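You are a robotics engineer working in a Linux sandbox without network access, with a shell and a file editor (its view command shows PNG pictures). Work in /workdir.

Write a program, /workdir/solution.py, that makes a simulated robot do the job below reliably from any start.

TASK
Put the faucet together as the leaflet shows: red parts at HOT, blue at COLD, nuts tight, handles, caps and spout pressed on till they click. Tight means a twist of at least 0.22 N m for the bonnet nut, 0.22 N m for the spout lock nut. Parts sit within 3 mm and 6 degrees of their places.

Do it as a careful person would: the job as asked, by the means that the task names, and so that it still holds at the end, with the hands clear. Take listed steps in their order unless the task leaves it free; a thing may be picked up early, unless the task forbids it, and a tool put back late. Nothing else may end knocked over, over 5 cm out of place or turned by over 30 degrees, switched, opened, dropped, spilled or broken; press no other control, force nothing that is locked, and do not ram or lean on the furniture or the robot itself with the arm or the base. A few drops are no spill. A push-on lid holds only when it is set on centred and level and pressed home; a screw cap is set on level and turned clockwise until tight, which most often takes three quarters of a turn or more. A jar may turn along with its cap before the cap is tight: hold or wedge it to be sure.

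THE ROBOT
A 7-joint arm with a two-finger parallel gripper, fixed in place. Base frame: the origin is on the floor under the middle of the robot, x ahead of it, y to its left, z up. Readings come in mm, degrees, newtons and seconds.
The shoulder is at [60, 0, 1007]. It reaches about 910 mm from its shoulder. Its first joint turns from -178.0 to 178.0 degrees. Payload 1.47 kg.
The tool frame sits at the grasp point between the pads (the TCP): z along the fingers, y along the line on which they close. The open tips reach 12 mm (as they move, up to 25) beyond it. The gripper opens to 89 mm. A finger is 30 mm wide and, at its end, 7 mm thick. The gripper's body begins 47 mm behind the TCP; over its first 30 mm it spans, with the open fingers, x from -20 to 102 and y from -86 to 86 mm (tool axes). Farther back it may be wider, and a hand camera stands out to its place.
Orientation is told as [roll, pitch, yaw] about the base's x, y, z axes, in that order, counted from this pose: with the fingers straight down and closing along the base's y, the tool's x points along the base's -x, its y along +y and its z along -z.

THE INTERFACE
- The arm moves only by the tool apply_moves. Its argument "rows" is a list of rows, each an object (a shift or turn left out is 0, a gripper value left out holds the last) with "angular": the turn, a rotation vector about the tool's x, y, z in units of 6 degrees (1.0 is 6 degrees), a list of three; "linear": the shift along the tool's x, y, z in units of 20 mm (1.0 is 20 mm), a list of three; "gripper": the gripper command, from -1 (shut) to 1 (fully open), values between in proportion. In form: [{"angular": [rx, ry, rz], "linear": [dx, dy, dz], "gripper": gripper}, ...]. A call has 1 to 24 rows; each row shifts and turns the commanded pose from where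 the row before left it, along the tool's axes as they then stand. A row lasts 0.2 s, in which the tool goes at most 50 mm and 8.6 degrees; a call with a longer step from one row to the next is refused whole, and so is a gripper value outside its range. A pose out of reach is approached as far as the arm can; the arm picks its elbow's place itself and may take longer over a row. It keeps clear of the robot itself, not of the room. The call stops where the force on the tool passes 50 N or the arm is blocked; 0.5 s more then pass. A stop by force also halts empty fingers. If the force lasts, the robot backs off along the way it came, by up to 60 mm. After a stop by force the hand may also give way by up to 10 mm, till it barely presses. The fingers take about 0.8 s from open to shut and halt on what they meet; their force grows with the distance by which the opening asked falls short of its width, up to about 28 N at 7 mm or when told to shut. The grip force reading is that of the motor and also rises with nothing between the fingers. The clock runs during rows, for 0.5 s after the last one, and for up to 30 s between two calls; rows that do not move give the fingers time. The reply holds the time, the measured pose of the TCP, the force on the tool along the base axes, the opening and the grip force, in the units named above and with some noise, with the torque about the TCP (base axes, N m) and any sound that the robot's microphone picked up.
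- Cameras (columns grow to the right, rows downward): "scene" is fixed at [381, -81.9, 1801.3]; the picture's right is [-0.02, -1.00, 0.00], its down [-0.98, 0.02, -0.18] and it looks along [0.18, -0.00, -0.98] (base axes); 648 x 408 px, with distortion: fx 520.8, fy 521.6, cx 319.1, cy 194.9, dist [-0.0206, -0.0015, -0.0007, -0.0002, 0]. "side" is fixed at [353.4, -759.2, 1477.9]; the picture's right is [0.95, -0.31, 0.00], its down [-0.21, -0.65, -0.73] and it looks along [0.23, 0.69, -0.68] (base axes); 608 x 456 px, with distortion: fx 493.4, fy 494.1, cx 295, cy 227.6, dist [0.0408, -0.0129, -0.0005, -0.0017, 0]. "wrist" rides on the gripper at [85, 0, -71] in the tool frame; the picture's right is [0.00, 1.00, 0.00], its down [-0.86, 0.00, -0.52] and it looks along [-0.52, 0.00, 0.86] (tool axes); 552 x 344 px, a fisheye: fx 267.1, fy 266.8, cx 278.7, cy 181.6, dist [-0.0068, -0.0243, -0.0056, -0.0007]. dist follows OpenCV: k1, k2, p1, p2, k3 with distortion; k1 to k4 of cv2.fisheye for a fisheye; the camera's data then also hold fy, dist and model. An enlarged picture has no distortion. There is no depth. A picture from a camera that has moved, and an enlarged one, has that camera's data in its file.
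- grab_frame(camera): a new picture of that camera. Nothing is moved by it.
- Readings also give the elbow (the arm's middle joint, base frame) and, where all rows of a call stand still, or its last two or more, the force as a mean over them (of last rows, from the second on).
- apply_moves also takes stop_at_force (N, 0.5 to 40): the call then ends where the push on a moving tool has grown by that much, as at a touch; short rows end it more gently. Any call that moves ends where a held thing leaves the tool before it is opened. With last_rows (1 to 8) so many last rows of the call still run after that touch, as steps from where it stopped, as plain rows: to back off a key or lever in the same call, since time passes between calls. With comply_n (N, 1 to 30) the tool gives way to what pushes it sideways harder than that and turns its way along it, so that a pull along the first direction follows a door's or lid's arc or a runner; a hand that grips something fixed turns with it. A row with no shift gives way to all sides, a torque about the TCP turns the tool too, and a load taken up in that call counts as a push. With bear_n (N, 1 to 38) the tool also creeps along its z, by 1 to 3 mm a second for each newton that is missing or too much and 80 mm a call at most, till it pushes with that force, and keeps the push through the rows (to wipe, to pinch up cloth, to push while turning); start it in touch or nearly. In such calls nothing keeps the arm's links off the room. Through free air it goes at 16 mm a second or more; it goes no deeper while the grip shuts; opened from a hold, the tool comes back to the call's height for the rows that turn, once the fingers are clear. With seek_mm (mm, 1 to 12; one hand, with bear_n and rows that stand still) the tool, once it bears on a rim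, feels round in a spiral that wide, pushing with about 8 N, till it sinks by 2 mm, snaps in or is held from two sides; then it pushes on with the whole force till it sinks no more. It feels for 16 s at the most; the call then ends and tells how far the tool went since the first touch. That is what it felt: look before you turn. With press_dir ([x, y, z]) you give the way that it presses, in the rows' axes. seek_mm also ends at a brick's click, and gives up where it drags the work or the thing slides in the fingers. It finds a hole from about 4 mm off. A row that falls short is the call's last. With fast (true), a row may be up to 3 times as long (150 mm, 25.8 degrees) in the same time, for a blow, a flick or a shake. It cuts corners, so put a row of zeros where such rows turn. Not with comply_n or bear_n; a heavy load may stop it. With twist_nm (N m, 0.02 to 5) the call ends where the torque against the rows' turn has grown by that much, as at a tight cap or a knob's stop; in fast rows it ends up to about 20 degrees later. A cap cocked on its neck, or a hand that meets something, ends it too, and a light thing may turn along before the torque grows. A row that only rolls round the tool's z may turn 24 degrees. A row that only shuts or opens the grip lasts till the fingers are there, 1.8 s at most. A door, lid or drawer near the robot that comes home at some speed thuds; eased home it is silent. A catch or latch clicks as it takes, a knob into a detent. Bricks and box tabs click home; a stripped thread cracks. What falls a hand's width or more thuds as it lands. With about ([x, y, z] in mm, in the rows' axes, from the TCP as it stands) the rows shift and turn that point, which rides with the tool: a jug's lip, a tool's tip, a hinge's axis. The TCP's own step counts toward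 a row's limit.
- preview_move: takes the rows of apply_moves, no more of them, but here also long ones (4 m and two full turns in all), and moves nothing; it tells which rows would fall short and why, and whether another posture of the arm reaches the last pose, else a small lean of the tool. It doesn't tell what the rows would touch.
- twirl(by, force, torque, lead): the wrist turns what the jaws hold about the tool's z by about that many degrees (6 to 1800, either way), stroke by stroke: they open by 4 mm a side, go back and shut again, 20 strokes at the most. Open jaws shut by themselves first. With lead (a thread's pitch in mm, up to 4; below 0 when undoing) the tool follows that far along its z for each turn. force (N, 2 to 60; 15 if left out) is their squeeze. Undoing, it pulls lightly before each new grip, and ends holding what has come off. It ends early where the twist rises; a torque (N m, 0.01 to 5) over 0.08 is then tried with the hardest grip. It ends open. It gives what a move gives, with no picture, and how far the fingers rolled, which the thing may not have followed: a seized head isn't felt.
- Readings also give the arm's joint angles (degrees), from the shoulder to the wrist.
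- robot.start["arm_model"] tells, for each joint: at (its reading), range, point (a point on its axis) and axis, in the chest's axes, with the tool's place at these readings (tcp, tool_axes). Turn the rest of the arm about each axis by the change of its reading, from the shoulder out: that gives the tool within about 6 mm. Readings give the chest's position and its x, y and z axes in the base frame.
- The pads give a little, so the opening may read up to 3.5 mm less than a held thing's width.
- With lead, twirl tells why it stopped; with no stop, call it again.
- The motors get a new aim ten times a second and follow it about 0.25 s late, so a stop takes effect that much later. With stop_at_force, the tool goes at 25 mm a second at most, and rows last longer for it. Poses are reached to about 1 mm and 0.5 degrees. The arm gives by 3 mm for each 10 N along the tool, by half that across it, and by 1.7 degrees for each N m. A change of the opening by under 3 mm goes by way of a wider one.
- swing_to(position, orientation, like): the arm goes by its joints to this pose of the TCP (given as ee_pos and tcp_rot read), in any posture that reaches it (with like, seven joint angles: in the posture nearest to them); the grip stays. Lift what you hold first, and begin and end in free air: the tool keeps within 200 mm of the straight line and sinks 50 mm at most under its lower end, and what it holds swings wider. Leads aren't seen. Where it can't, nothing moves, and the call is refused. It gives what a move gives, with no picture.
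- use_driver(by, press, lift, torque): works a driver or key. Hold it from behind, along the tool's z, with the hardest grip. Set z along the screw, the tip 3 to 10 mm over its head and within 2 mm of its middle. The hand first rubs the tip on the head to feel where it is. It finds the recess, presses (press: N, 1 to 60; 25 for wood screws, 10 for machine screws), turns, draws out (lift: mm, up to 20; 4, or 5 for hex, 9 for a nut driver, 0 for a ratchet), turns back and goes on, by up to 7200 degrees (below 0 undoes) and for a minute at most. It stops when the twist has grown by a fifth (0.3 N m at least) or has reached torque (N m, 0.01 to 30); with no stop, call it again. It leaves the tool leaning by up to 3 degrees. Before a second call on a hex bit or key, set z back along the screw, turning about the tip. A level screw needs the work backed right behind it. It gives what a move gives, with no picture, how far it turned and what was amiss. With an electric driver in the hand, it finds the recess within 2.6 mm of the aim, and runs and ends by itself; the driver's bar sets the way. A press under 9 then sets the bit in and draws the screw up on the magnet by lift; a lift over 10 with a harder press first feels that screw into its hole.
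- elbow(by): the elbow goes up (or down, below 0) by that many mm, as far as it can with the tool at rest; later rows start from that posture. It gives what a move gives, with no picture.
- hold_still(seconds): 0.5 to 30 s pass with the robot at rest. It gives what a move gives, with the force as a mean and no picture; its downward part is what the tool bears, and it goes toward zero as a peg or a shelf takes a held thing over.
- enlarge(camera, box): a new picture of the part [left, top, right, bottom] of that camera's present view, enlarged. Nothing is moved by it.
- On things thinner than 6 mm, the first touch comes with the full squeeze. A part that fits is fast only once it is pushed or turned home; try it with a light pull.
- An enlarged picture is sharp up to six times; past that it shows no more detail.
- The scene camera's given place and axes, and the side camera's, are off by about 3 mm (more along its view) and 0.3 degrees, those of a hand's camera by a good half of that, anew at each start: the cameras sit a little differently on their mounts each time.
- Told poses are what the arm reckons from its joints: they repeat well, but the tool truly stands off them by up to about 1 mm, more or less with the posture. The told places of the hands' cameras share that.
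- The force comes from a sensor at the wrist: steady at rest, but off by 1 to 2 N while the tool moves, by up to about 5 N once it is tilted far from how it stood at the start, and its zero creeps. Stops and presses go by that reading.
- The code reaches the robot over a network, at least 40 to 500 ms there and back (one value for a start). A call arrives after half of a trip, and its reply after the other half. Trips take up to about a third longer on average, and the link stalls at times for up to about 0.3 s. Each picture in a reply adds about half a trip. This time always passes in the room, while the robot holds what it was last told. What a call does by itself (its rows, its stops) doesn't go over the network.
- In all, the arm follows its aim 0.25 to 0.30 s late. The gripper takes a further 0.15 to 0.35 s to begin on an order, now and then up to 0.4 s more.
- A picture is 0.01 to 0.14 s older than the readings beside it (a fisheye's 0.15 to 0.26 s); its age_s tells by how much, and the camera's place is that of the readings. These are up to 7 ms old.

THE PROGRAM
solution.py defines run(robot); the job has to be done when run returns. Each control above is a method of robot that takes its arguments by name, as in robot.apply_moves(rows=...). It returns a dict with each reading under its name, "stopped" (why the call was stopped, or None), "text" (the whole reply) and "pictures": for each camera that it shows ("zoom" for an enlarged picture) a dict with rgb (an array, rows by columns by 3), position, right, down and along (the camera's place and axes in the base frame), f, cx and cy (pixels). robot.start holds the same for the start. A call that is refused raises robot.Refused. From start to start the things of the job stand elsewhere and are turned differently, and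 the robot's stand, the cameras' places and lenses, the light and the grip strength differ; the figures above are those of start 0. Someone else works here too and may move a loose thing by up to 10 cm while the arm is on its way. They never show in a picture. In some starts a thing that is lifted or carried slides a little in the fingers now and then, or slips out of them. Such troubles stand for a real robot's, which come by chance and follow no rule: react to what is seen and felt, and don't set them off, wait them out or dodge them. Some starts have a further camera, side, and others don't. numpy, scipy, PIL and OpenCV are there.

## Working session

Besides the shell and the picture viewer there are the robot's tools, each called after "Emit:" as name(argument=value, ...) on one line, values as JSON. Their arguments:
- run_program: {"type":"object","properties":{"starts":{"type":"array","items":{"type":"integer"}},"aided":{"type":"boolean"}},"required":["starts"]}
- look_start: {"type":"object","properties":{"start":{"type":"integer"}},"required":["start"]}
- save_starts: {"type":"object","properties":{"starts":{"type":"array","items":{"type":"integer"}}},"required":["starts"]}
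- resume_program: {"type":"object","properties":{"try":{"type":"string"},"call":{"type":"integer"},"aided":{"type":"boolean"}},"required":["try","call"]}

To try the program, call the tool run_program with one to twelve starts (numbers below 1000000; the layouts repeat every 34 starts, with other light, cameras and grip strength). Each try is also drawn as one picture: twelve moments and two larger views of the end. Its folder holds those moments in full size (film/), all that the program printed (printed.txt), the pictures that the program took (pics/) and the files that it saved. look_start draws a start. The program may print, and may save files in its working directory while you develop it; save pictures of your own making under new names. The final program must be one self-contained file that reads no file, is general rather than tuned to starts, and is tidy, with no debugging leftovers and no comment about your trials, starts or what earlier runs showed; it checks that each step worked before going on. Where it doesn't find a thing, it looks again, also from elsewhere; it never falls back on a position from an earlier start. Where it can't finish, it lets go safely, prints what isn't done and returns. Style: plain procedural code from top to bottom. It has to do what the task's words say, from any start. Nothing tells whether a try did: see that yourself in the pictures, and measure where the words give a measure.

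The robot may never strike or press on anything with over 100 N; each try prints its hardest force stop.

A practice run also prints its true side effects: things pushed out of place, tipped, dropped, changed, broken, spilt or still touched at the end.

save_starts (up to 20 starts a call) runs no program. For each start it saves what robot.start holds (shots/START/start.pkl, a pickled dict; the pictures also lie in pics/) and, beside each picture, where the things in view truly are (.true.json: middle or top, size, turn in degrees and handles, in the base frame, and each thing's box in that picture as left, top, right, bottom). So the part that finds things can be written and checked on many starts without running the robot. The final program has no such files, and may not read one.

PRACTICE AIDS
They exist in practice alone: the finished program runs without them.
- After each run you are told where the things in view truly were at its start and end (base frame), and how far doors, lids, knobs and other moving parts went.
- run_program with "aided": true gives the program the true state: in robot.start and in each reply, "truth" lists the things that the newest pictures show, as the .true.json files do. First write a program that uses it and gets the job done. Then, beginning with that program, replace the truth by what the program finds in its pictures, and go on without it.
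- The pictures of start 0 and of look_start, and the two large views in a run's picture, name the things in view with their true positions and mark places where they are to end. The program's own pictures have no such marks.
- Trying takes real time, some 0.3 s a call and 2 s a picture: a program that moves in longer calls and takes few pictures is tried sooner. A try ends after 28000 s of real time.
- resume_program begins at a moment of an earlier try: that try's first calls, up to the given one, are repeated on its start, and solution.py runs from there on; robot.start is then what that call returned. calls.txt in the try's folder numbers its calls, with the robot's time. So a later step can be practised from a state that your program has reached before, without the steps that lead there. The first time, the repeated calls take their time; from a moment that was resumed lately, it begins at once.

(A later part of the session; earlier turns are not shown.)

```bash
cd /workdir; cat src/c_see.py src/d_parts.py
```

```text
# ---------------------------------------------------------------- cameras

def view_of(picture, on_hand):
    """A picture with its camera in the deck's frame."""
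    eye = S.frame.T @ (picture["position"] - S.origin)
    axes = np.array([picture["right"], picture["down"], picture["along"]]) @ S.frame
    rgb = cv2.GaussianBlur(picture["rgb"].astype(np.float32), (0, 0), 0.8) * np.float32(S.balance if on_hand else 1)
    view = SimpleNamespace(
        rgb=rgb, eye=eye, axes=axes, hand=S.axes,
        focus=np.array([picture["f"], picture.get("fy", picture["f"])]), centre=np.array([picture["cx"], picture["cy"]]),
        model=picture.get("model"), dist=picture.get("dist"))
    return remounted(view, S.mount) if on_hand else view


def remounted(view, error):
    """A view of the hand's camera, shifted and turned by an error told in the tool's frame."""
    turn = Rotation.from_rotvec(view.hand @ error[3:6], degrees=True).as_matrix()
    return SimpleNamespace(**{**vars(view), "eye": view.eye + view.hand @ error[:3], "axes": view.axes @ turn.T})


def project(view, points):
    local = (points - view.eye) @ view.axes.T
    flat = local[..., :2] / np.maximum(local[..., 2:], 1e-3)
    radius = np.linalg.norm(flat, axis=-1, keepdims=True) + 1e-9
    if view.model == "fisheye":
        angle = np.arctan(radius)
        flat = flat / radius * angle * np.polyval([*view.dist[::-1], 1], angle ** 2)
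    elif view.model:
        flat = flat * np.polyval([view.dist[1], view.dist[0], 1], np.minimum(radius, 1.2) ** 2)
    return flat * view.focus + view.centre


def sample(image, pixels):
    """The image's values at these pixels, zero outside of it."""
    pixels = np.clip(pixels, -9, 9999).astype(np.float32)
    grid = pixels.reshape(-1, pixels.shape[-2], 2)
    return cv2.remap(image, grid, None, cv2.INTER_LINEAR).reshape(*pixels.shape[:-1], -1)


def in_picture(view, pixels):
    return ((pixels > 2) & (pixels < np.array(view.rgb.shape[1::-1]) - 3)).all(axis=-1)


def grab(camera):
    return view_of(listen(S.robot.grab_frame(camera=camera))["pictures"][camera], camera == "wrist")


def zoom(points):
    """An enlarged picture of the hand's camera that shows these points."""
    pixels = project(S.lens, (np.asarray(points) - S.tcp) @ S.axes)
    low, high = pixels.min(axis=0), pixels.max(axis=0)
    size = np.array(S.lens.rgb.shape[1::-1])
    middle, half = np.clip((low + high) / 2, 30, size - 30), np.maximum((high - low) / 2 + 4, 30)
    box = np.r_[np.maximum(middle - half, 0), np.minimum(middle + half, size)]
    reply = listen(S.robot.enlarge(camera="wrist", box=[int(side) for side in box]))
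    return view_of(reply["pictures"]["zoom"], True)


def around(place, radius):
    """Points on the outline of a ball, as the hand's camera sees it."""
    return place + radius * np.vstack([S.axes @ S.lens.axes[:2].T @ [a, b] for a, b in ((1, 0), (-1, 0), (0, 1), (0, -1))])


def rays_to(eye, points):
    """Points on the first stretch of the way from each of these points to the camera."""
    return points[:, None] + np.linspace(5, 140, 46)[:, None] * unit(eye - points)[:, None]


def in_sight(eye, points, things, gap=1.5):
    """Which points are not hidden by these solids."""
    return distances(rays_to(eye, points).reshape(-1, 3), things).reshape(len(points), -1).min(axis=1) > gap


def past_fingers(eye, points):
    """Which points are not hidden by the fingers."""
    x, y, z = np.moveaxis((rays_to(eye, points) - S.tcp) @ S.axes, -1, 0)
    aside = np.abs(y) - S.opening / 2
    return ~((np.abs(x) < 17) & (aside > -0.7) & (aside < 18) & (z < tip_reach(S.opening) + 2)).any(axis=1)


def look_at(place, distance, turn=0.0, slant=0.0, screens=None):
    """Brings the hand's camera to look at a place past any screens, `slant` off the vertical from the side `turn` if it can."""
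    right_posture()
    things, balls = solids(), hand_balls(WIDE_OPEN)
    wanted = about("z", outward(place) + turn) @ about("y", slant) @ -UP
    options = []
    for side, lean in product(range(-120, 121, 20), range(-12, 63, 6)):
        axes = hand_axes(outward(place) + side, lean)
        sight = axes @ about("y", -18) @ UP
        pose = make_pose(place - distance * sight - axes @ S.lens.eye, outward(place) + side, lean)
        hidden = screens is not None and not in_sight(place - distance * sight, place[None], screens)[0]
        options.append((np.linalg.norm(sight - wanted) + abs(side - turn) / 600 + 2 * hidden, pose))
    for _, pose in sorted(options, key=lambda option: option[0]):
        if reachable(pose) and room(pose, balls, things) > 20 and can_travel(pose, WIDE_OPEN):
            travel(pose, WIDE_OPEN)
            return
    raise Trouble("no place to look from")


# ---------------------------------------------------------------- fitting outlines to edges

def circle(centre, radius, start=0, end=360, count=36):
    """Points of a level circle, each with its tangent."""
    angles = np.radians(start + (end - start) * (np.arange(count) + 0.5) / count)
    spokes = np.c_[np.cos(angles), np.sin(angles), 0 * angles]
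    return np.c_[centre + radius * spokes, np.cross(UP, spokes)]


def line(start, end, count=10):
    points = np.linspace(start, end, count + 2)[1:-1]
    return np.c_[points, np.tile(unit(np.subtract(end, start)), (count, 1))]


def placed(outline, origin, axes):
    return np.c_[outline[:, :3] @ axes.T + origin, outline[:, 3:] @ axes.T]


def find_edges(view, outline, reach):
    """The strongest edges within `reach` of an outline: pixels, and normals in mm a pixel (zero if none)."""
    pixels = project(view, outline[:, :3])
    along = unit(project(view, outline[:, :3] + 0.1 * outline[:, 3:]) - pixels)
    normals = along[:, ::-1] * [1, -1]
    scale = view.focus[0] / np.mean((outline[:, :3] - view.eye) @ view.axes[2])
    half = int(np.clip(2 * reach * scale, 4, 120))
    offsets = np.arange(-half, half + 1) / 2
    probes = pixels[:, None] + offsets[:, None] * normals[:, None]
    colours = np.sqrt(sample(view.rgb, probes) * 255 + 200)
    slope = np.linalg.norm(colours[:, 2:] - colours[:, :-2], axis=2)
    best = (slope * (1 - 0.5 * np.abs(offsets[1:-1]) / offsets[-1])).argmax(axis=1)
    inner = np.clip(best, 1, slope.shape[1] - 2)
    before, peak, after = (slope[np.arange(len(best)), inner + step] for step in (-1, 0, 1))
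    offset = offsets[inner + 1] + 0.25 * np.clip((before - after) / np.minimum(before - 2 * peak + after, -1e-6), -2, 2)
    good = in_picture(view, probes).all(axis=1) & (peak > 2.5) & (best == inner)
    return pixels + offset[:, None] * normals, normals / scale * good[:, None]


def fit(model, start, reaches, spread):
    """Fits a model, which gives (view, outline) pairs for its values, to the pictures' edges.

    `spread` tells how far each value may be expected to be from its start. Gives the values
    and the share of the outlines' points that lie on an edge.
    """
    start = values = np.array(start, float)
    for reach in reaches:
        edges = [find_edges(view, outline, reach) for view, outline in model(values)]

        def misses(values):
            return np.concatenate([((project(view, outline[:, :3]) - pixels) * normals).sum(axis=1)
                                   for (view, outline), (pixels, normals) in zip(model(values), edges)])

        def costs(values):
            soft = reach / 5
            miss = misses(values) / soft
            return np.r_[np.sign(miss) * np.sqrt(np.log1p(miss ** 2)), 2 * (values - start) / spread]

        values = least_squares(costs, values, max_nfev=8).x
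    pixel = np.concatenate([np.linalg.norm(normals, axis=1) for _, normals in edges])
    return values, np.mean((np.abs(misses(values)) < 0.3 + 0.9 * pixel) & (pixel > 0))


def edge_field(view, place, blur):
    """The way the edges run at each pixel, as a doubled angle that weighs 1 on clear edges."""
    scale = view.focus[0] / ((place - view.eye) @ view.axes[2])
    colours = cv2.GaussianBlur(np.sqrt(view.rgb * 255 + 200), (0, 0), max(0.5 * blur * scale, 0.3))
    dy, dx = (slope * scale * blur for slope in np.gradient(colours, axis=(0, 1)))
    strength = (dx * dx + dy * dy).sum(axis=2) + 30
    field = np.dstack([(dy * dy - dx * dx).sum(axis=2), -2 * (dx * dy).sum(axis=2)]) / strength[..., None]
    return cv2.GaussianBlur(field.astype(np.float32), (0, 0), max(0.5 * blur * scale, 0.3))


def match(view, field, outline, shifts):
    """How well an outline lies on the edges for each of these shifts of it."""
    pixels = project(view, outline[:, :3])
    x, y = unit(project(view, outline[:, :3] + 0.1 * outline[:, 3:]) - pixels).T
    found = sample(field, project(view, shifts.reshape(-1, 1, 3) + outline[:, :3]))
    return (found * np.c_[x * x - y * y, 2 * x * y]).sum(axis=2).mean(axis=1).reshape(shifts.shape[:-1])


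# ---------------------------------------------------------------- the deck

def shades(colours):
    """How red, blue and white colours are."""
    red, green, blue = np.moveaxis(colours, -1, 0)
    total = red + green + blue + 30
    return (red - 1.5 * green) / total, (blue - red) / total, colours.min(axis=-1) / (colours.max(axis=-1) + 40)


def level_grid(xs, ys, height):
    x, y = np.meshgrid(xs, ys, indexing="ij")
    return np.stack([x, y, np.full(x.shape, height)], axis=-1)


def deck_top():
    """Points on the plain white of the deck."""
    return level_grid(np.linspace(-22, 46, 5), [-134, -60, -45, 45, 60, 134], DECK).reshape(-1, 3)


def spot_deck(view, middle, span):
    """The deck's place and turn from a red and a blue label on a white top, or None."""
    grid = level_grid(middle[0] + np.arange(-span, span, 2.0), middle[1] + np.arange(-span, span, 2.0), DECK)
    red, blue, _ = shades(sample(view.rgb, project(view, grid)))
    labels = []
    for mask in (red > 0.1, blue > 0.04):
        count, blobs, stats, _ = cv2.connectedComponentsWithStats(mask.astype(np.uint8))
        labels.append([grid[blobs == k].mean(axis=0) for k in range(1, count) if 20 < stats[k, 4] < 400])
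    beside = level_grid(np.linspace(-30, 40, 5), [-175, -160, 160, 175], DECK).reshape(-1, 3)
    best, best_score = None, 0.12
    for hot, cold in product(*labels):
        misfit = abs(np.linalg.norm(hot - cold) - 203)
        if misfit < 14:
            turn = bearing(hot - cold) - 90
            origin = (hot + cold) / 2 + about("z", turn) @ [35, 0, -DECK]
            on, off = (shades(sample(view.rgb, project(view, origin + points @ about("z", turn).T)))[2]
                       for points in (deck_top(), beside))
            score = np.percentile(on, 20) - np.median(off) - misfit / 200
            if score > best_score:
                best, best_score = (origin, turn), score
    return best


def deck_outline():
    corners = [(-39.8, -15), (-30, -15), (-30, 15), (-39.8, 15)]
    lines = [line([-41.8, -80, DECK], [-41.8, 80, DECK], 24), line([54.2, -140, DECK], [54.2, 140, DECK], 30),
             circle([*ROD_HOLE, DECK], 3.65, count=12), circle([*MIDDLE, 858], 6.55, count=16)]
    for _, y in (HOT, COLD):
        lines += [line([a[0], y + a[1], DECK], [b[0], y + b[1], DECK], 6) for a, b in zip(corners, corners[1:] + corners)]
        lines += [line([-42, 141.9 * np.sign(y), DECK], [54, 141.9 * np.sign(y), DECK], 14), circle([0, y, 822], 10.4, count=20)]
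    return np.vstack(lines)


def search_deck():
    """Looks for the deck with the fixed cameras, and then with the hand's from several sides."""
    fixed = [camera for camera in ("scene", "side") if camera in S.robot.start["pictures"]]
    for direction in (None, 0, 50, -50, 100, -100):
        if direction is not None:
            swing(make_pose(S.shoulder + about("z", direction) @ [330, 0, 130], direction, 40))
        for camera in fixed + ["wrist"]:
            found = spot_deck(grab(camera), S.shoulder + [200, 0, 0], 800)
            if found:
                return found
    raise Trouble("the deck was not found")


def measure_deck():
    """Finds the deck, makes it the frame, and learns how the hand's camera sits."""
    move_frame(*search_deck())
    centre = np.array([0, 0, DECK])
    swing(make_pose(np.array([-150, 0, 1080.0]), outward(centre), 10))
    outline, views = deck_outline(), []
    for turn, slant, distance in ((0, 0, 330), (-80, 20, 270), (80, 20, 270)):
        look_at(centre + [-25, 0, 0], distance, turn, slant)
        if not views:
            found = spot_deck(grab("wrist"), centre, 220)
            if not found:
                raise Trouble("the deck was not found again from near by")
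            move_frame(*found)
        views.append(zoom(np.vstack([outline[:, :3] + shift for shift in ([9, 9, 0], [-9, -9, 0])])))

    def model(values):
        deck = placed(outline, np.r_[values[6:8], 0], about("z", values[8]))
        return [(remounted(view, values), deck) for view in views]

    field, shifts = edge_field(views[0], centre, 1.5), level_grid(*[np.arange(-14, 15, 1.5)] * 2, 0)
    scores = {turn: match(views[0], field, placed(outline, 0, about("z", turn)), shifts) for turn in np.arange(-7, 7.1, 0.7)}
    turn = max(scores, key=lambda turn: scores[turn].max())
    start = np.r_[np.zeros(6), shifts.reshape(-1, 3)[scores[turn].argmax(), :2], turn]
    values, share = fit(model, start, (5, 3, 2, 1), np.array([2, 2, 2, 0.3, 0.3, 0.3, 9, 9, 3]))
    if share < 0.5:
        raise Trouble("the deck could not be measured")
    white = np.median(sample(views[0].rgb, project(views[0], deck_top())), axis=0)
    S.mount, S.balance = values[:6], white.mean() / white
    move_frame(values[6:8], values[8])


def begin(robot):
    S.robot, S.origin, S.frame, S.mount, S.balance = robot, np.zeros(3), np.eye(3), np.zeros(6), np.ones(3)
    S.loose, S.fitted, S.stands, S.rack_holes, S.way_out, S.backdrop = [], [], [], np.zeros((0, 3)), [], []
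    S.held, S.next_lean, S.clicked, S.off_centre, S.homes = None, None, False, [0.0], {}
    note(robot.hold_still(seconds=0.5))
    S.lens = grab("wrist")
    S.lens.eye, S.lens.axes = (S.lens.eye - S.tcp) @ S.axes, S.lens.axes @ S.axes


# ---------------------------------------------------------------- the parts

def spout_curve(angles):
    """Points on the middle line of the spout's bend, from its foot; 0 is over the socket."""
    angles = np.radians(angles)
    return np.c_[45 * np.cos(angles) - 45, 0 * angles, 78.2 + 45 * np.sin(angles)]


def kind(drums, lines, rims, walls=(), limbs=(), period=None, *, grip, shade, rests, holds):
    """A kind of part; heights count from its foot.

    drums: (radius, bottom, top) of the cylinders that it is made of, and limbs: its tubes, as
    rows of balls. lines: (radius, height) of its bores and bands. rims: (radius, height, arc)
    of the circles that show best when it stands, the arc being 1 for the side near the camera,
    -1 for the far side and 0 for all round. walls: the cylinders whose sides show then.
    period: the turn after which it looks the same, if it is not round.
    grip: the width that the fingers close on, the lowest and highest that their tips may end,
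    and the middle of the grip over the tips. rests: the (tilt, roll) in which it can lie if it
    has fallen over. holds: the (width, height, distance from its axis) at which it is held then.
    """
    core = np.vstack([[0, 0, 0], [0, 0, drums[-1][2]], *[limb[:, :3] for limb in limbs]])
    radius = 28.5 if period == 90 else max(drums)[0]
    return SimpleNamespace(
        drums=drums, lines=lines, rims=rims, walls=walls, limbs=limbs, period=period, shade=shade, holds=holds,
        rests=[(0, 0), *rests], width=grip[0], low=grip[1], high=grip[2], rise=grip[3], radius=radius, length=core[:, 2].max(),
        middle=(core.min(axis=0) + core.max(axis=0)) / 2, size=np.hypot(np.hypot(*np.ptp(core, axis=0)[::2]) / 2, radius))


ARMS = [np.c_[np.outer([14, 16.5, 19, 21.5, 24], about("z", turn)[:, 0]) + 17.5 * UP, [3.3, 3.5, 4.0, 4.9, 5.4]]
        for turn in (0, 90, 180, 270)]
BEND = [np.c_[np.vstack([np.outer([66, 72], UP), spout_curve(np.linspace(0, 172, 31))]), [10.5] * 33]]
KINDS = {
    "ring": kind([(27, 0, 8)], [(14.85, 0), (14.85, 8)], [(14.85, 8, 0), (26.7, 7.8, -1), (26.75, 0.2, 1)],
                 grip=(54, 1, 4.6, 3), shade="dark", rests=[(90, 0)], holds=[(54, 4, 0)]),
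    "cartridge": kind([(9, 0, 32), (4, 32, 62)], [(9, 6), (9, 24)],
                      [(8.7, 31.8, 0), (2.8, 62, 0), (8.75, 24, 1), (8.75, 6, 1)], [(4, 36, 60)],
                      grip=(8, 36, 48, 11), shade="own", rests=[(90, 0)], holds=[(18, 22, 0), (18, 27, 0), (8, 50, 0)]),
    "bonnet nut": kind([(17.6, 0, 22)], [(15.2, 0), (5, 22)], [(5, 21.8, 0), (17.6, 20.6, 0)],
                       grip=(35, 5, 13, 7), shade="gold", rests=[(90, 0), (180, 0)], holds=[(35, 11, 0), (35, 15, 0)]),
    "lock nut": kind([(17.6, 0, 12)], [(14.55, 0), (14.55, 12)], [(14.55, 12, 0), (17.6, 12, -1)],
                     grip=(35, 2, 7.5, 4), shade="pale", rests=[(90, 0)], holds=[(35, 7, 0)]),
    "bell": kind([(26, 0, 4), (22.25, 4, 35)], [(20, 0), (5.3, 35)], [(5.3, 35, 0), (22, 34.3, 0)],
                 grip=(44.5, 14, 24, 9), shade="pale", rests=[(97, 0), (180, 0)], holds=[(44.5, 23, 0), (44.5, 28, 0), (52, 2, 0)]),
    "collar": kind([(26, 0, 4), (22.25, 4, 22)], [(20, 0), (9.3, 22)], [(9.3, 22, 0), (22, 21.4, 0)],
                   grip=(44.5, 8, 14, 6), shade="pale", rests=[(102, 0), (180, 0)], holds=[(44.5, 18, 0), (52, 2, 0)]),
    "handle": kind([(11, 0, 26)], [(4.5, 0), (5.15, 26)], [(5.15, 26, 0), (10.5, 26, 0)], [], ARMS, 90,
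                   grip=(43.2, 5, 8.5, 11), shade="pale", rests=[(55, 45), (180, 45)], holds=[(44, 17.5, 16.5), (44, 17.5, -16.5)]),
    "cap": kind([(4.5, 0, 6), (8.8, 6, 14)], [], [(8.65, 12.85, -1), (8.75, 6, 1)],
                grip=(17.6, 6.8, 9.3, 3), shade="own", rests=[(46, 0), (90, 0), (180, 0)], holds=[(17.6, 10, 0), (17.6, 7.5, 0)]),
    "rod": kind([(3, 0, 110), (7.5, 110, 122)], [], [(7.1, 121.6, -1), (2.9, 1.2, 1), (7.35, 110.2, 1)],
                [(3, 3, 50), (3, 56, 100)], grip=(15, 103, 114, 8), shade="pale", rests=[(87.6, 0)], holds=[(15, 116, 0)]),
    "spout": kind([(14, 0, 61)], [(9, 0)], [(14, 0.2, 1), (14, 59.5, 1), (11, 64, 1)], [(14, 2, 58)], BEND, 360,
                  grip=(21, 0, 0, 0), shade="pale", rests=[(92, 90), (92, -90)], holds=[(28, 52, 0)]),
}

# The rests, each with its height, of a part that has come down on another one.
PROPPED = [((24, 0), 0), ((0, 0), 11)]

# The rims and walls of what the parts are put on; heights count from the deck.
MATES = {
    "valve": ([(10.4, 24, 0), (13.6, 23.8, -1)], []),
    "post": ([(6.55, 60, 0)], [(8.5, 36, 56)]),
    "stem": ([(2.8, 62, 0)], [(4, 46, 60)]),
    "hub": ([(5.15, 74, 0), (10.5, 74, 0)], []),
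    "hole": ([(3.65, 0, 0)], []),
}

# (shade, radius, height) of circles on each kind of part; "own" is red or blue.
LOOKS = {
    "ring": [("dark", 24, 8), ("dark", 18, 8), ("lit", 3, 0)],
    "cartridge": [("own", 6.6, 32), ("metal", 1.2, 62)],
    "bonnet nut": [("gold", 11, 22), ("dark", 2.2, 22)],
    "lock nut": [("pale", 16.2, 12), ("not pale", 4, 0)],
    "bell": [("pale", 9, 35), ("pale", 16, 35), ("dark", 2.2, 35)],
    "collar": [("pale", 12.5, 22), ("not pale", 6, 22)],
    "handle": [("pale", 7.8, 26)],
    "cap": [("own", 6, 14), ("own", 1.5, 14)],
}


def make_part(name, foot, turn=0.0, colour=None):
    """An upright part. It is sure till it is missed at its place; ground is the level that it rests on."""
    return SimpleNamespace(kind=name, colour=colour, foot=np.array(foot, float), axes=about("z", turn),
                           ground=foot[2], sure=True, fallen=False, score=0.6)


def moved(part, origin, axes):
    """The part as it is told in a frame in which its present frame has this origin and these axes."""
    return SimpleNamespace(**{**vars(part), "foot": origin + axes @ part.foot, "axes": axes @ part.axes})


def middle_of(part):
    return part.foot + part.axes @ KINDS[part.kind].middle


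def limbs_of(part):
    balls = np.vstack([np.zeros((0, 4)), *[limb[::2] for limb in KINDS[part.kind].limbs]])
    return np.c_[part.foot + balls[:, :3] @ part.axes.T, balls[:, 3]]


def balls_of(part):
    """A part as balls [x, y, z, radius]."""
    points = np.vstack([circle([0, 0, height], radius - 3, count=int(radius / 3) ** 2 // 6 + 4)[:, :3]
                        for radius, bottom, top in KINDS[part.kind].drums
                        for height in np.linspace(bottom + 3, top - 3, int((top - bottom) / 14) + 2)])
    return np.vstack([np.c_[part.foot + points @ part.axes.T, [3] * len(points)], limbs_of(part)])


def top_of(part):
    """The point over a part's middle that is as high as the part."""
    return np.r_[middle_of(part)[:2], (balls_of(part) @ [0, 0, 1, 1]).max()]


def underside(part):
    """The height of a part's lowest point."""
    x, y, z = part.axes[:, 2]
    rims = [part.foot[2] + height * z - radius * np.hypot(x, y) for radius, *ends in KINDS[part.kind].drums for height in ends]
    return min([*rims, *(limbs_of(part) @ [0, 0, 1, -1])])


def resting(name, colour, place, tilt, roll, turn):
    """A part that rests with its middle over a place on the ground, its top tilted the way of `turn`."""
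    part = moved(make_part(name, np.zeros(3), roll, colour), 0, about("z", turn) @ about("y", tilt))
    part.foot, part.ground, part.fallen = place - [*middle_of(part)[:2], underside(part)], place[2], tilt > 0
    return part


def tube(points, radius, eye):
    """The two sides of a tube along these points as seen from `eye`, but for where it is seen end on."""
    across = np.cross(unit(np.gradient(points, axis=0)), unit(points - eye))
    sides = [points + sign * unit(across) * np.reshape(radius, (-1, 1)) for sign in (1, -1)]
    shown = np.linalg.norm(across, axis=1) > np.minimum(radius / 25, 0.35)
    return np.vstack([np.c_[side, unit(np.gradient(side, axis=0))][shown] for side in sides])


def socket_outline(spout, eye):
    """The front of the spout's socket as the camera sees it from over the bend."""
    eye = (eye - spout.foot) @ spout.axes
    turn = np.degrees(np.arccos(14 / max(eye[0], 14)))
    lines = [circle([0, 0, 54], 14, sign * turn, sign * 100, int((100 - turn) / 5)) for sign in (1, -1)]
    if turn > 10:
        lines.append(circle([0, 0, 0.3], 14, -turn, turn, int(turn / 3)))
        lines += [line(side, side + 54 * UP, int(turn / 8)) for side in circle([0, 0, 0], 14, -2 * turn, 2 * turn, 2)[:, :3]]
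    if eye[0] > 10:
        lines.append(circle([0, 0, 66], 11, -50, 50, 12))
    return placed(np.vstack(lines), spout.foot, spout.axes)


def full_outline(part, eye):
    """All the edges that a part shows to a camera at `eye`, whichever way it is turned."""
    spec, eye = KINDS[part.kind], (eye - part.foot) @ part.axes
    circles = spec.lines + [(radius, height) for radius, *ends in spec.drums for height in ends
                            if not any(height in other[1:] and other[0] > radius for other in spec.drums)]
    lines = [circle([0, 0, height], radius - 0.15, count=int(1.6 * radius) + 8) for radius, height in circles]
    lines += [tube(np.linspace([0, 0, bottom + 1], [0, 0, top - 1], int((top - bottom) / 4) + 2), radius, eye)
              for radius, bottom, top in spec.drums]
    outline = np.vstack(lines + [tube(limb[:, :3], limb[:, 3], eye) for limb in spec.limbs])
    x, y, z = np.moveaxis(outline[:, None, :3] + np.geomspace(1, 50, 14)[:, None] * unit(eye - outline[:, None, :3]), -1, 0)
    hidden = [(np.hypot(x, y) < radius - 0.5) & (z > bottom + 0.3) & (z < top - 0.3) for radius, bottom, top in spec.drums]
    return placed(outline[~np.any(hidden, axis=(0, 2))], part.foot, part.axes)


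def outline_of(part, eye=None):
    """The best edges that a part shows to a camera at `eye`; without one, the rims that show from any side."""
    if part.fallen:
        return full_outline(part, eye)
    rims, walls = MATES.get(part.kind) or (KINDS[part.kind].rims, KINDS[part.kind].walls)
    if eye is None:
        lines = [circle([0, 0, height], radius, count=24) for radius, height, arc in rims if arc <= 0]
        return placed(np.vstack(lines), part.foot, part.axes)
    eye, lines = (eye - part.foot) @ part.axes, []
    for radius, height, arc in rims:
        middle, half = bearing(eye) + 180 * (arc < 0), 80 if arc else 180
        lines.append(circle([0, 0, height], radius, middle - half, middle + half, 20 if arc else 36))
    lines += [tube(np.linspace([0, 0, low], [0, 0, top], 8), radius, eye) for radius, low, top in walls]
    if part.kind in KINDS:
        lines += [tube(limb[:, :3], limb[:, 3], eye) for limb in KINDS[part.kind].limbs]
    return placed(np.vstack(lines), part.foot, part.axes)
```

```bash
cd /workdir; cat src/db_steps.py src/e_grasp.py; cat dev/mkresume.py; cat /tmp/body.py; cat dev/hooks.py
```

```text
# ---------------------------------------------------------------- the leaflet

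def step(name, place, mate, entry, seat, colour=None, tight=None, clicks=False):
    """A part's way onto its mate; heights are those of its foot.

    entry: where it first meets its mate. seat: where it comes to rest. tight: where a nut
    ends when it is screwed home.
    """
    return SimpleNamespace(kind=name, colour=colour, place=place, mate=mate, entry=entry, seat=seat, tight=tight,
                           top=DECK + MATES[mate][0][0][1] if mate else entry, end=tight or seat, clicks=clicks,
                           title=" ".join(filter(None, (colour, name, PLACE_NAMES.get(place)))))


PLACE_NAMES = {HOT: "at HOT", COLD: "at COLD", MIDDLE: "on the middle post", ROD_HOLE: "in its hole"}
STEPS = [
    step("ring", HOT, "valve", 822, DECK),
    step("ring", MIDDLE, "post", 822, DECK),
    step("ring", COLD, "valve", 822, DECK),
    step("cartridge", HOT, "valve", 822, DECK, "red"),
    step("cartridge", COLD, "valve", 822, DECK, "blue"),
    step("bonnet nut", HOT, "stem", 842, 816.8, tight=812),
    step("bonnet nut", COLD, "stem", 842, 816.8, tight=812),
    step("lock nut", MIDDLE, "post", 822, 815, tight=806),
    step("bell", HOT, "stem", 835, 806),
    step("bell", COLD, "stem", 835, 806),
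    step("collar", MIDDLE, "post", 840, 806),
    step("handle", HOT, "stem", 860, 846, clicks=True),
    step("handle", COLD, "stem", 860, 846, clicks=True),
    step("cap", HOT, "hub", 872, 867, "red", clicks=True),
    step("cap", COLD, "hub", 872, 867, "blue", clicks=True),
    step("rod", ROD_HOLE, "hole", DECK, 752),
    step("spout", MIDDLE, "post", 858, 828, clicks=True),
]


# ---------------------------------------------------------------- choosing a grasp

def facing(part):
    """The way that a fallen part's top points; that of its own x if it stands, or stands on its head."""
    return bearing(part.axes[:, 2 if part.fallen and part.axes[2, 2] > -0.95 else 0])


def grasp_pose(part, way):
    """The pose in which the fingers hold a part in this way; or None.

    The way tells the hand's heading from the part's own, its lean and how far off the pads'
    middle the part is. For an upright part it tells how high over its foot the finger tips
    end, and for a fallen one the hold and how deep between the fingers that lies.
    """
    spec, heading = KINDS[part.kind], facing(part) + way.turn
    axes, aside = hand_axes(heading, way.lean), np.median(S.off_centre)
    if part.fallen:
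        touch = part.foot + way.height * part.axes[:, 2] + way.offset * np.cross(axes[:, 1], part.axes[:, 2])
        return make_pose(touch - axes @ [way.side, aside, tip_reach(way.width) - way.depth], heading, way.lean)
    if part.kind == "spout":
        touch = part.foot + part.axes @ spout_curve([20 + way.lean])[0]
        return make_pose(touch - axes @ [0, aside, tip_reach(way.width) - 16], heading, way.lean)
    edge = way.side - spec.rise * np.tan(np.radians(way.lean))
    height = way.low + (16 + edge * np.sign(way.lean)) * abs(np.sin(np.radians(way.lean)))
    if height > spec.high or abs(edge) > 11:
        return None
    return make_pose(part.foot + height * UP - axes @ [edge, aside, tip_reach(way.width)], heading, way.lean)


def ways_to_hold(part, for_seat, fine):
    """The ways to hold an upright part; each has its cost."""
    spec = KINDS[part.kind]
    turns, sides = np.arange(0, 360, 7.5 if fine else 15), (0, -5, 5, -9, 9) if fine else (0, -8, 8)
    leans = range(-30, 56, 6) if fine else (0, 12, -12, 22, -22, 32, 42, 52)
    if part.kind == "handle":
        turns, sides, leans = range(45, 405, 90 if for_seat else 45), (0,), range(-24, 25 if for_seat else 49, 6)
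    if part.kind == "spout":
        turns, sides, leans = (0,), (0,), range(24, 56, 6)
    low = 1.5 if part.kind in ("handle", "cap") and not for_seat else spec.low
    for turn, lean, side in product(turns, leans, sides):
        width = 56 if part.kind == "handle" and turn % 90 == 0 else spec.width
        yield SimpleNamespace(turn=turn, lean=lean, side=side, width=width, span=width, low=low,
                              next_lean=None, askew=False, cost=abs(lean) / 4 + abs(side) / 2)


def hand_depth(lean, width):
    """How far under the TCP the hand needs room."""
    balls = hand_balls(width)
    return (1.3 * balls[:, 3] - balls[:, :3] @ hand_axes(0, lean)[2]).max() + 1


def fits_hand(held, width):
    """Whether the fingers close on a held part with nothing else of it touching the hand."""
    balls, model = hand_balls(width + 4), make_part(held.kind, [-300, 0, TABLE])
    points = (balls[:, :3] - held.foot) @ held.axes + model.foot
    return (distances(points, np.float32(solids_of(model))) - balls[:, 3]).min() > 0.3


def next_leans(part, held, way):
    """The leans, each with its cost, in which a fallen part held in this way can be set down no more tilted than it is."""
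    tilt = wrap(upright_lean(held) - way.lean)
    yield way.lean, abs(tilt) + 15 + abs(way.lean) / 3
    rests = [rest for rest, _ in KINDS[part.kind].rests if rest < abs(tilt) - 20 and part.kind in LOOKS]
    for rest, short, whole in product(rests, (0, 9, 18, 30), (tilt, tilt - 360 * np.sign(tilt))):
        lean = way.lean + whole - np.sign(whole) * (rest + short)
        if -40 <= lean <= 62 and short <= 18 + rest / 4:
            drop = max(underside(moved(held, 0, hand_axes(0, lean))) + hand_depth(lean, way.width), 0)
            if drop < 9:
                yield lean, rest + 0.7 * short + 2.5 * drop + max(abs(lean), abs(way.lean)) / 8


def pinches(part, turns, leans, sides, depths):
    """The ways in which the fingers get round a fallen part and stay over the ground, each with the part as it is held."""
    for (width, height, offset), turn, lean in product(KINDS[part.kind].holds, turns, leans):
        depth_needed = hand_depth(lean, width)
        for side, depth in product(sides, depths):
            way = SimpleNamespace(turn=turn, lean=lean, side=side, depth=depth, width=width, height=height, offset=offset,
                                  next_lean=lean, askew=False, cost=abs(side) / 3 + 40 / depth)
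            pose = grasp_pose(part, way)
            if pose[2] - depth_needed > part.ground:
                held = in_hand(part, pose)
                x, y, z, radius = balls_of(held).T
                between = (np.abs(x) < 16 + radius / 2) & (z > -8) & (np.abs(y) < 38)
                way.span = round(max(width, 2 * (np.abs(y) + radius)[between].max(initial=0)))
                if way.span < 72:
                    yield way, held


def ways_to_right(part, for_seat):
    """The ways to hold a fallen part: to stand it on its seat, or else to set it down less tilted or turned to the side."""
    period, on_head, ways = KINDS[part.kind].period, part.axes[2, 2] < -0.95, []
    turns = (0, 180) if not on_head else (45,) if period else (0,)
    sides, depths = (0, -6, 6, -11, 11), (4, 7, 11, 16, 21)
    if part.kind == "spout":
        turns, sides, depths = (180,), (0, -6), (7,)
    for way, held in pinches(part, turns, range(-39, 63, 5), sides, depths):
        if fits_hand(held, way.width) and (-40 <= upright_lean(held) <= 62 or not for_seat):
            if for_seat:
                way.next_lean, cost = None, abs(way.lean) / 8 + abs(upright_lean(held)) / 6
            else:
                way.next_lean, cost = min(next_leans(part, held, way), key=lambda option: option[1])
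            ways += [SimpleNamespace(**{**vars(way), "turn": way.turn + spin, "cost": way.cost + cost})
                     for spin in (range(0, 360, period or 20) if on_head else (0,))]
    return ways


def ways_to_shift(part):
    """The ways to hold a fallen part askew, which only do to move it to where there is more room."""
    for way, held in pinches(part, range(0, 360, 15), range(-30, 61, 10), (0, -8, 8, -13, 13), (3, 7, 14)):
        if fits_hand(held, way.span):
            way.askew, way.cost = True, way.cost + abs(way.lean) / 8 + (way.span - way.width) / 2 + abs(wrap(way.turn, 180)) / 10
            yield way


def in_hand(part, pose):
    """The part in the tool's frame, for the hand at a pose."""
    axes = hand_axes(*pose[3:])
    return moved(part, -axes.T @ pose[:3], axes.T)


def upright_lean(held):
    """The lean in which the hand has a held part upright."""
    return np.degrees(np.arctan2(held.axes[0, 2], -held.axes[2, 2]))


def holding_pose(held, foot, heading):
    """The pose that stands a held part upright with its foot at a place."""
    return make_pose(foot - hand_axes(heading, upright_lean(held)) @ held.foot, heading, upright_lean(held))


def is_roomy(pose):
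    """Whether a pose low over the table keeps the wrist well away from the robot."""
    return np.hypot(*(pose[:3] - 247 * hand_axes(*pose[3:])[:, 2] - S.shoulder)[:2]) > 290


def lane_is_free(pose, lane, balls, things, gap):
    """Whether the hand keeps a gap on its way from a pose along a lane, whose end must be well clear."""
    return reachable(pose) and reachable(shifted(pose, lane)) and all(
        room(shifted(pose, share * lane), balls, things) > gap + 8 * (share == 1) for share in (0, 1, 0.15, 0.3, 0.5, 0.75))


def grasps(part, for_seat):
    """The ways to take a part that have room, the better ones first; each has its lane and its opening."""
    things = solids([part], over=part.ground + 1)
    rise = 60 if part.fallen else {"spout": 48, "rod": 68}.get(part.kind, max(68 - KINDS[part.kind].low, 40))
    roomy, tight, tightest = (14, 5, 0), (8, 1.5, 0), (6, 0.8, 4)
    if not part.fallen:
        rounds = [(ways_to_hold(part, for_seat, margins is tightest), margins) for margins in (roomy, tight, tightest)]
    else:
        ways = ways_to_right(part, for_seat)
        rounds = [(ways, tight), (ways, tightest)] + ([] if for_seat else [(ways_to_shift(part), tightest)])
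    for ways, (slack, gap, trim) in rounds:
        options = [(way, grasp_pose(part, way)) for way in ways]
        options = [(way, pose) for way, pose in options if pose is not None and reachable(pose) and (is_roomy(pose) or not part.fallen)]
        options.sort(key=lambda option: option[0].cost + abs(option[1][3] - outward(option[1])) / 100 + abs(option[1][3] - S.pose[3]) / 300)
        hands = {span: hand_balls(span + slack, trim) for span in {way.span for way, _ in options}}
        for way, pose in options:
            balls, along = hands[way.span], hand_axes(*pose[3:])[:, 2]
            if room(pose, balls, things) < gap:
                continue
            lanes = [(rise * UP, balls)]
            if way.lean and part.kind in LOOKS:
                lanes.append((along * rise / along[2], np.vstack([balls, balls_of(in_hand(part, pose))])))
            for lane, bulk in lanes:
                if lane_is_free(pose, lane, bulk, things, gap):
                    yield SimpleNamespace(**vars(way), pose=pose, lane=lane, opening=way.span + slack)
                    break


def seat_heading(held, width, foot, rise, liked=0, without=()):
    """The heading, near the liked one from outward, in which the hand can lower a held part onto a place; or None.

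    A spout that is held from the side goes on turned, which keeps the hand off the handles.
    """
    period, things = KINDS[held.kind].period, solids(without, over=foot[2] + 1)
    headings = outward(foot) + liked + np.arange(0, 360, 15)
    if period:
        headings = np.arange(0, 360, period) - bearing(hand_axes(0, upright_lean(held)) @ held.axes[:, 0])
    if held.kind == "spout" and held.fallen:
        headings = headings + 34 * np.sign(wrap(headings))
    poses = sorted((holding_pose(held, foot, heading) for heading in headings),
                   key=lambda pose: abs(pose[3] - outward(pose) - liked))
    for gap, trim in ((2.5, 0), (0.5, 4)):
        balls = hand_balls(width + 8 - trim, trim)
        for pose in poses:
            if lane_is_free(pose, rise * UP, balls, things, gap):
                return pose[3]
    return None


def seat_of(step):
    """Where the foot of a step's part comes to rest, and how far over that it is clear of its mate."""
    return np.r_[step.place, step.seat], step.top + 14 - step.seat


def choose_grasp(part, step=None):
    """A grasp that the hand can get to, and that will also do for a step's seat if one is given; or None."""
    if step and part.fallen and part.kind in LOOKS:
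        return None
    will_seat, blocked = {}, 0
    for grasp in grasps(part, for_seat=step is not None):
        if step:
            key = grasp.lean, grasp.side, part.fallen and grasp.turn
            if key not in will_seat:
                will_seat[key] = seat_heading(in_hand(part, grasp.pose), grasp.width, *seat_of(step), without=[part]) is not None
            if not will_seat[key]:
                continue
        if plan_route(S.pose, shifted(grasp.pose, grasp.lane), grasp.opening):
            return grasp
        blocked += 1
        if blocked > 8:
            break
    return None
"""python3 dev/mkresume.py RUN body.py -> dev/resumed.py"""
import sys,pickle,re,numpy as np
d=pickle.load(open(f'/workdir/runs/{sys.argv[1]}/fits.pkl','rb'))
log=open(f'/workdir/runs/{sys.argv[1]}/log.txt').read()
mount=re.search(r'mount (\[.*\])',log).group(1)
s=f'''
def _restore(robot):
    begin(robot)
    S.origin, S.frame, S.mount = np.array({d['origin'].tolist()}), np.array({d['frame'].tolist()}), np.array({mount})
    note(S.reply)
def _stands(rod=(60,250), spout=(55,-250)):
    x, y = rod
    S.stands = [block(x - 130, x + 19, y - 22.5, y + 22.5, 763), block(x - 17, x + 18, y - 17, y + 17, 791), column(spout, 24, 748), column(spout, 9, 771)]
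    S.rack_holes = np.array([[x-50, y, 744], [x-105, y, 744.]])
def _fitted(n):
    S.fitted = [make_part(s.kind, np.r_[s.place, s.tight or s.seat], colour=s.colour) for s in STEPS[:n]]
def _F(): return S.frame.T @ S.reply['ft_force'], (S.frame.T @ S.reply['ft_torque']).round(2).tolist()
'''+open(sys.argv[2]).read()
open('/workdir/dev/resumed.py','w').write(s)
def run(robot):
    _restore(robot); _stands(); _fitted(16); S.off_centre=[-1.0]
    S.homes={'rod':np.array([60,250,744.]),'spout':np.array([55,-250,748.])}
    p=resting('spout',None,np.array([-134.8,-191,740.]),92,90,122)
    S.loose=[identify(p,[('spout',None)])]
    step=STEPS[16]
    print(persist(step.title, lambda: install(step), lambda: (back_off(), take_stock(step)), 2))
    leave()
    look_at(np.array([-40,0,900.]),260,90,40); print([t for t in robot.enlarge(camera='wrist',box=[100,50,450,300]).get('truth',[]) if 'faucet spout' in t['name']])
    _pickle.dump(dict(fits=_L.fits, origin=S.origin, frame=S.frame), open('fits.pkl', 'wb'))
import time as _time, pickle as _pickle, traceback as _tb
np.set_printoptions(suppress=True, linewidth=220, precision=1)
_L = SimpleNamespace(f=None, t0=_time.time(), n=0, fits=[], depth=0, calls=0)
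def _log(*a):
    if _L.f is None: _L.f = open('log.txt', 'w')
    print(f"{S.reply['clock']:6.0f}" if hasattr(S,'reply') else '', ' '*_L.depth, *a, file=_L.f, flush=True)
def _wrap(name, before=None, after=None):
    if name not in globals(): return
    f = globals()[name]
    def g(*a, **k):
        memo = before(*a, **k) if before else None
        try: r = f(*a, **k)
        except Exception as e:
            if not getattr(e, 'logged', 0): _log('!!', name, type(e).__name__, e, '| pose', S.pose, 'open', S.opening); e.logged = 1
            raise
        if after: after(r, memo, *a, **k)
        return r
    globals()[name] = g
def _extra(r):
    keys = ['clock','ee_pos','tcp_rot','ft_force','mean force','ft_torque','opening','finger_force','joint angles','chest','elbow','joints allow','stops so far']
    return [l[:150] for l in r['text'].split('\n') if not any(l.startswith(k) for k in keys)]
def _note(r, m, reply):
    _L.calls += 1
    if reply is getattr(_L, 'last', None): return
    _L.last = reply
    e = [x for x in _extra(reply) if 'changed by as much as was asked' not in x]
    if e: _log('   ~', e, 'F', S.frame.T @ reply['ft_force'], 'open', S.opening, 'pose', S.pose)
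_wrap('note', after=_note)
def _refine(r, m, part, pairs, *a, **k):
    import inspect
    who = inspect.stack()[2].function
    if who in ('spot', 'spot_fallen', 'identify', 'still_there'): return
    seen, share = r
    ax = k.get('axes', a[2] if len(a) > 2 else np.eye(3))
    rot = Rotation.from_matrix(seen.axes @ part.axes.T).as_rotvec(degrees=True) @ ax
    view, outline = pairs[0]
    _L.n += 1
    _log('   fit', _L.n, who, part.kind, 'at', seen.foot, 'd', (seen.foot - part.foot) @ ax, 'rot', rot, 'share %.2f' % share, 'n', len(outline))
    _save(view, placed(placed(outline, -part.foot @ part.axes, part.axes.T), seen.foot, seen.axes))
    _L.fits.append(dict(n=_L.n, who=who, part=part, seen=seen, share=share, view=_pack(view), tcp=S.tcp, axes=S.axes, opening=S.opening))
def _pack(v): return SimpleNamespace(**{**vars(v), 'rgb': cv2.imencode('.png', np.clip(v.rgb + .5, 0, 255).astype(np.uint8))[1]})
def _save(view, own):
    im = np.clip(view.rgb, 0, 255).astype(np.uint8).copy()
    for u in project(view, own[:, :3]):
        if np.abs(u).max() < 4000: cv2.circle(im, (int(round(u[0]*8)), int(round(u[1]*8))), 10, (0, 255, 0), -1, cv2.LINE_AA, 3)
    cv2.imwrite(f'fit{_L.n:03d}.jpg', im[..., ::-1])
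def _tilt(p): return round(float(np.degrees(np.arccos(np.clip(p.axes[2, 2], -1, 1)))))
def _desc(p): return p and f"{p.colour or ''} {p.kind} mid {middle_of(p)} tilt {_tilt(p)} facing {facing(p):.0f} under {underside(p):.1f} score {p.score:.2f}"
_L.zooms = []
_wrap('zoom', after=lambda r, m, *a: _L.zooms.append(r) or _L.zooms.__delitem__(slice(0, -3)))
def _ident(r, t, find, wanted):
    _L.n += 1
    _log(' identify', _L.n, _desc(find), '->', _desc(r), '%.0fs' % (_time.time() - t))
    _save(_L.zooms[1], full_outline(r or find, _L.zooms[1].eye))
    _L.fits.append(dict(n=_L.n, who='identify', part=find, seen=r, wanted=wanted, view=_pack(_L.zooms[1]), views=[_pack(v) for v in _L.zooms], screens=solids([find], over=find.ground + 5)))
_wrap('identify', before=lambda *a: _time.time(), after=_ident)
_wrap('take_in', before=lambda finds, t, p: t or _log(' finds', [(f.kind, middle_of(f).round().astype(int).tolist(), _tilt(f), round(float(f.score), 2)) for f in sorted(finds, key=lambda f: -f.score) if (f.kind, f.colour) in missing()][:9], 'missing', missing(), 'real', round(_time.time() - _L.t0)))
_wrap("set_down", after=lambda r, m, **k: _log(' set down', _desc(r), 'pose', S.pose, 'j', S.reply['joint angles']))
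_wrap('refine', after=_refine)
_wrap('install', before=lambda step, *a: _log('== STEP', step.title, 'real', round(_time.time() - _L.t0), 'calls', _L.calls))
_wrap('survey', after=lambda r, m, *a, **k: _log('survey', [(p.kind, p.foot.round().astype(int).tolist(), round(float(getattr(p, 'score', 0)), 2)) for p in S.loose], 'missing', missing()))
_wrap('take', before=lambda p, g: _log(' pick', p.kind, p.foot, 'pose', g.pose, 'side', g.side, 'slack', round(g.opening - g.width), *([_desc(p), 'depth', g.depth, 'hold', (g.width, g.height, g.offset), 'next', g.next_lean] if p.fallen else [])),
      after=lambda r, m, p, g: _log(' picked open', S.opening, 'grip', S.reply['finger_force'], 'held', S.held.foot, 'j', S.reply['joint angles']))
_wrap('ease', after=lambda r, m, h, f: _log('  ease left %.1f' % (h - held_part().foot[2]), 'push', S.force - S.no_load))
_wrap('settle', after=lambda r, m, pose: _log('  settle miss', S.pose - pose, 'pose', pose))
_wrap('lower', after=lambda r, m, h, f, *a: _log('  lower', f, 'gap %.1f' % r, 'F', S.frame.T @ S.reply['ft_force'], 'xy', held_part().foot[:2], 'click' if S.clicked else ''))
_wrap('measure_deck', after=lambda r, m: _log('deck', S.origin, round(bearing(S.frame[:, 0]), 1), 'shoulder', S.shoulder, 'mount', S.mount.round(2).tolist()))
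_wrap('swing', before=lambda p: _log('swing from', S.reply['joint angles']), after=lambda r, m, p: _log('swung', r, S.reply['joint angles']))
_run = run
def run(robot):
    try: _run(robot)
    except Exception as e:
        _log('CRASH', _tb.format_exc()[-900:]); print('CRASH', repr(e))
    _log('END real', round(_time.time() - _L.t0), 'calls', _L.calls, 'fitted', len(S.fitted))
    _pickle.dump(dict(fits=_L.fits, origin=S.origin, frame=S.frame), open('fits.pkl', 'wb'))
```

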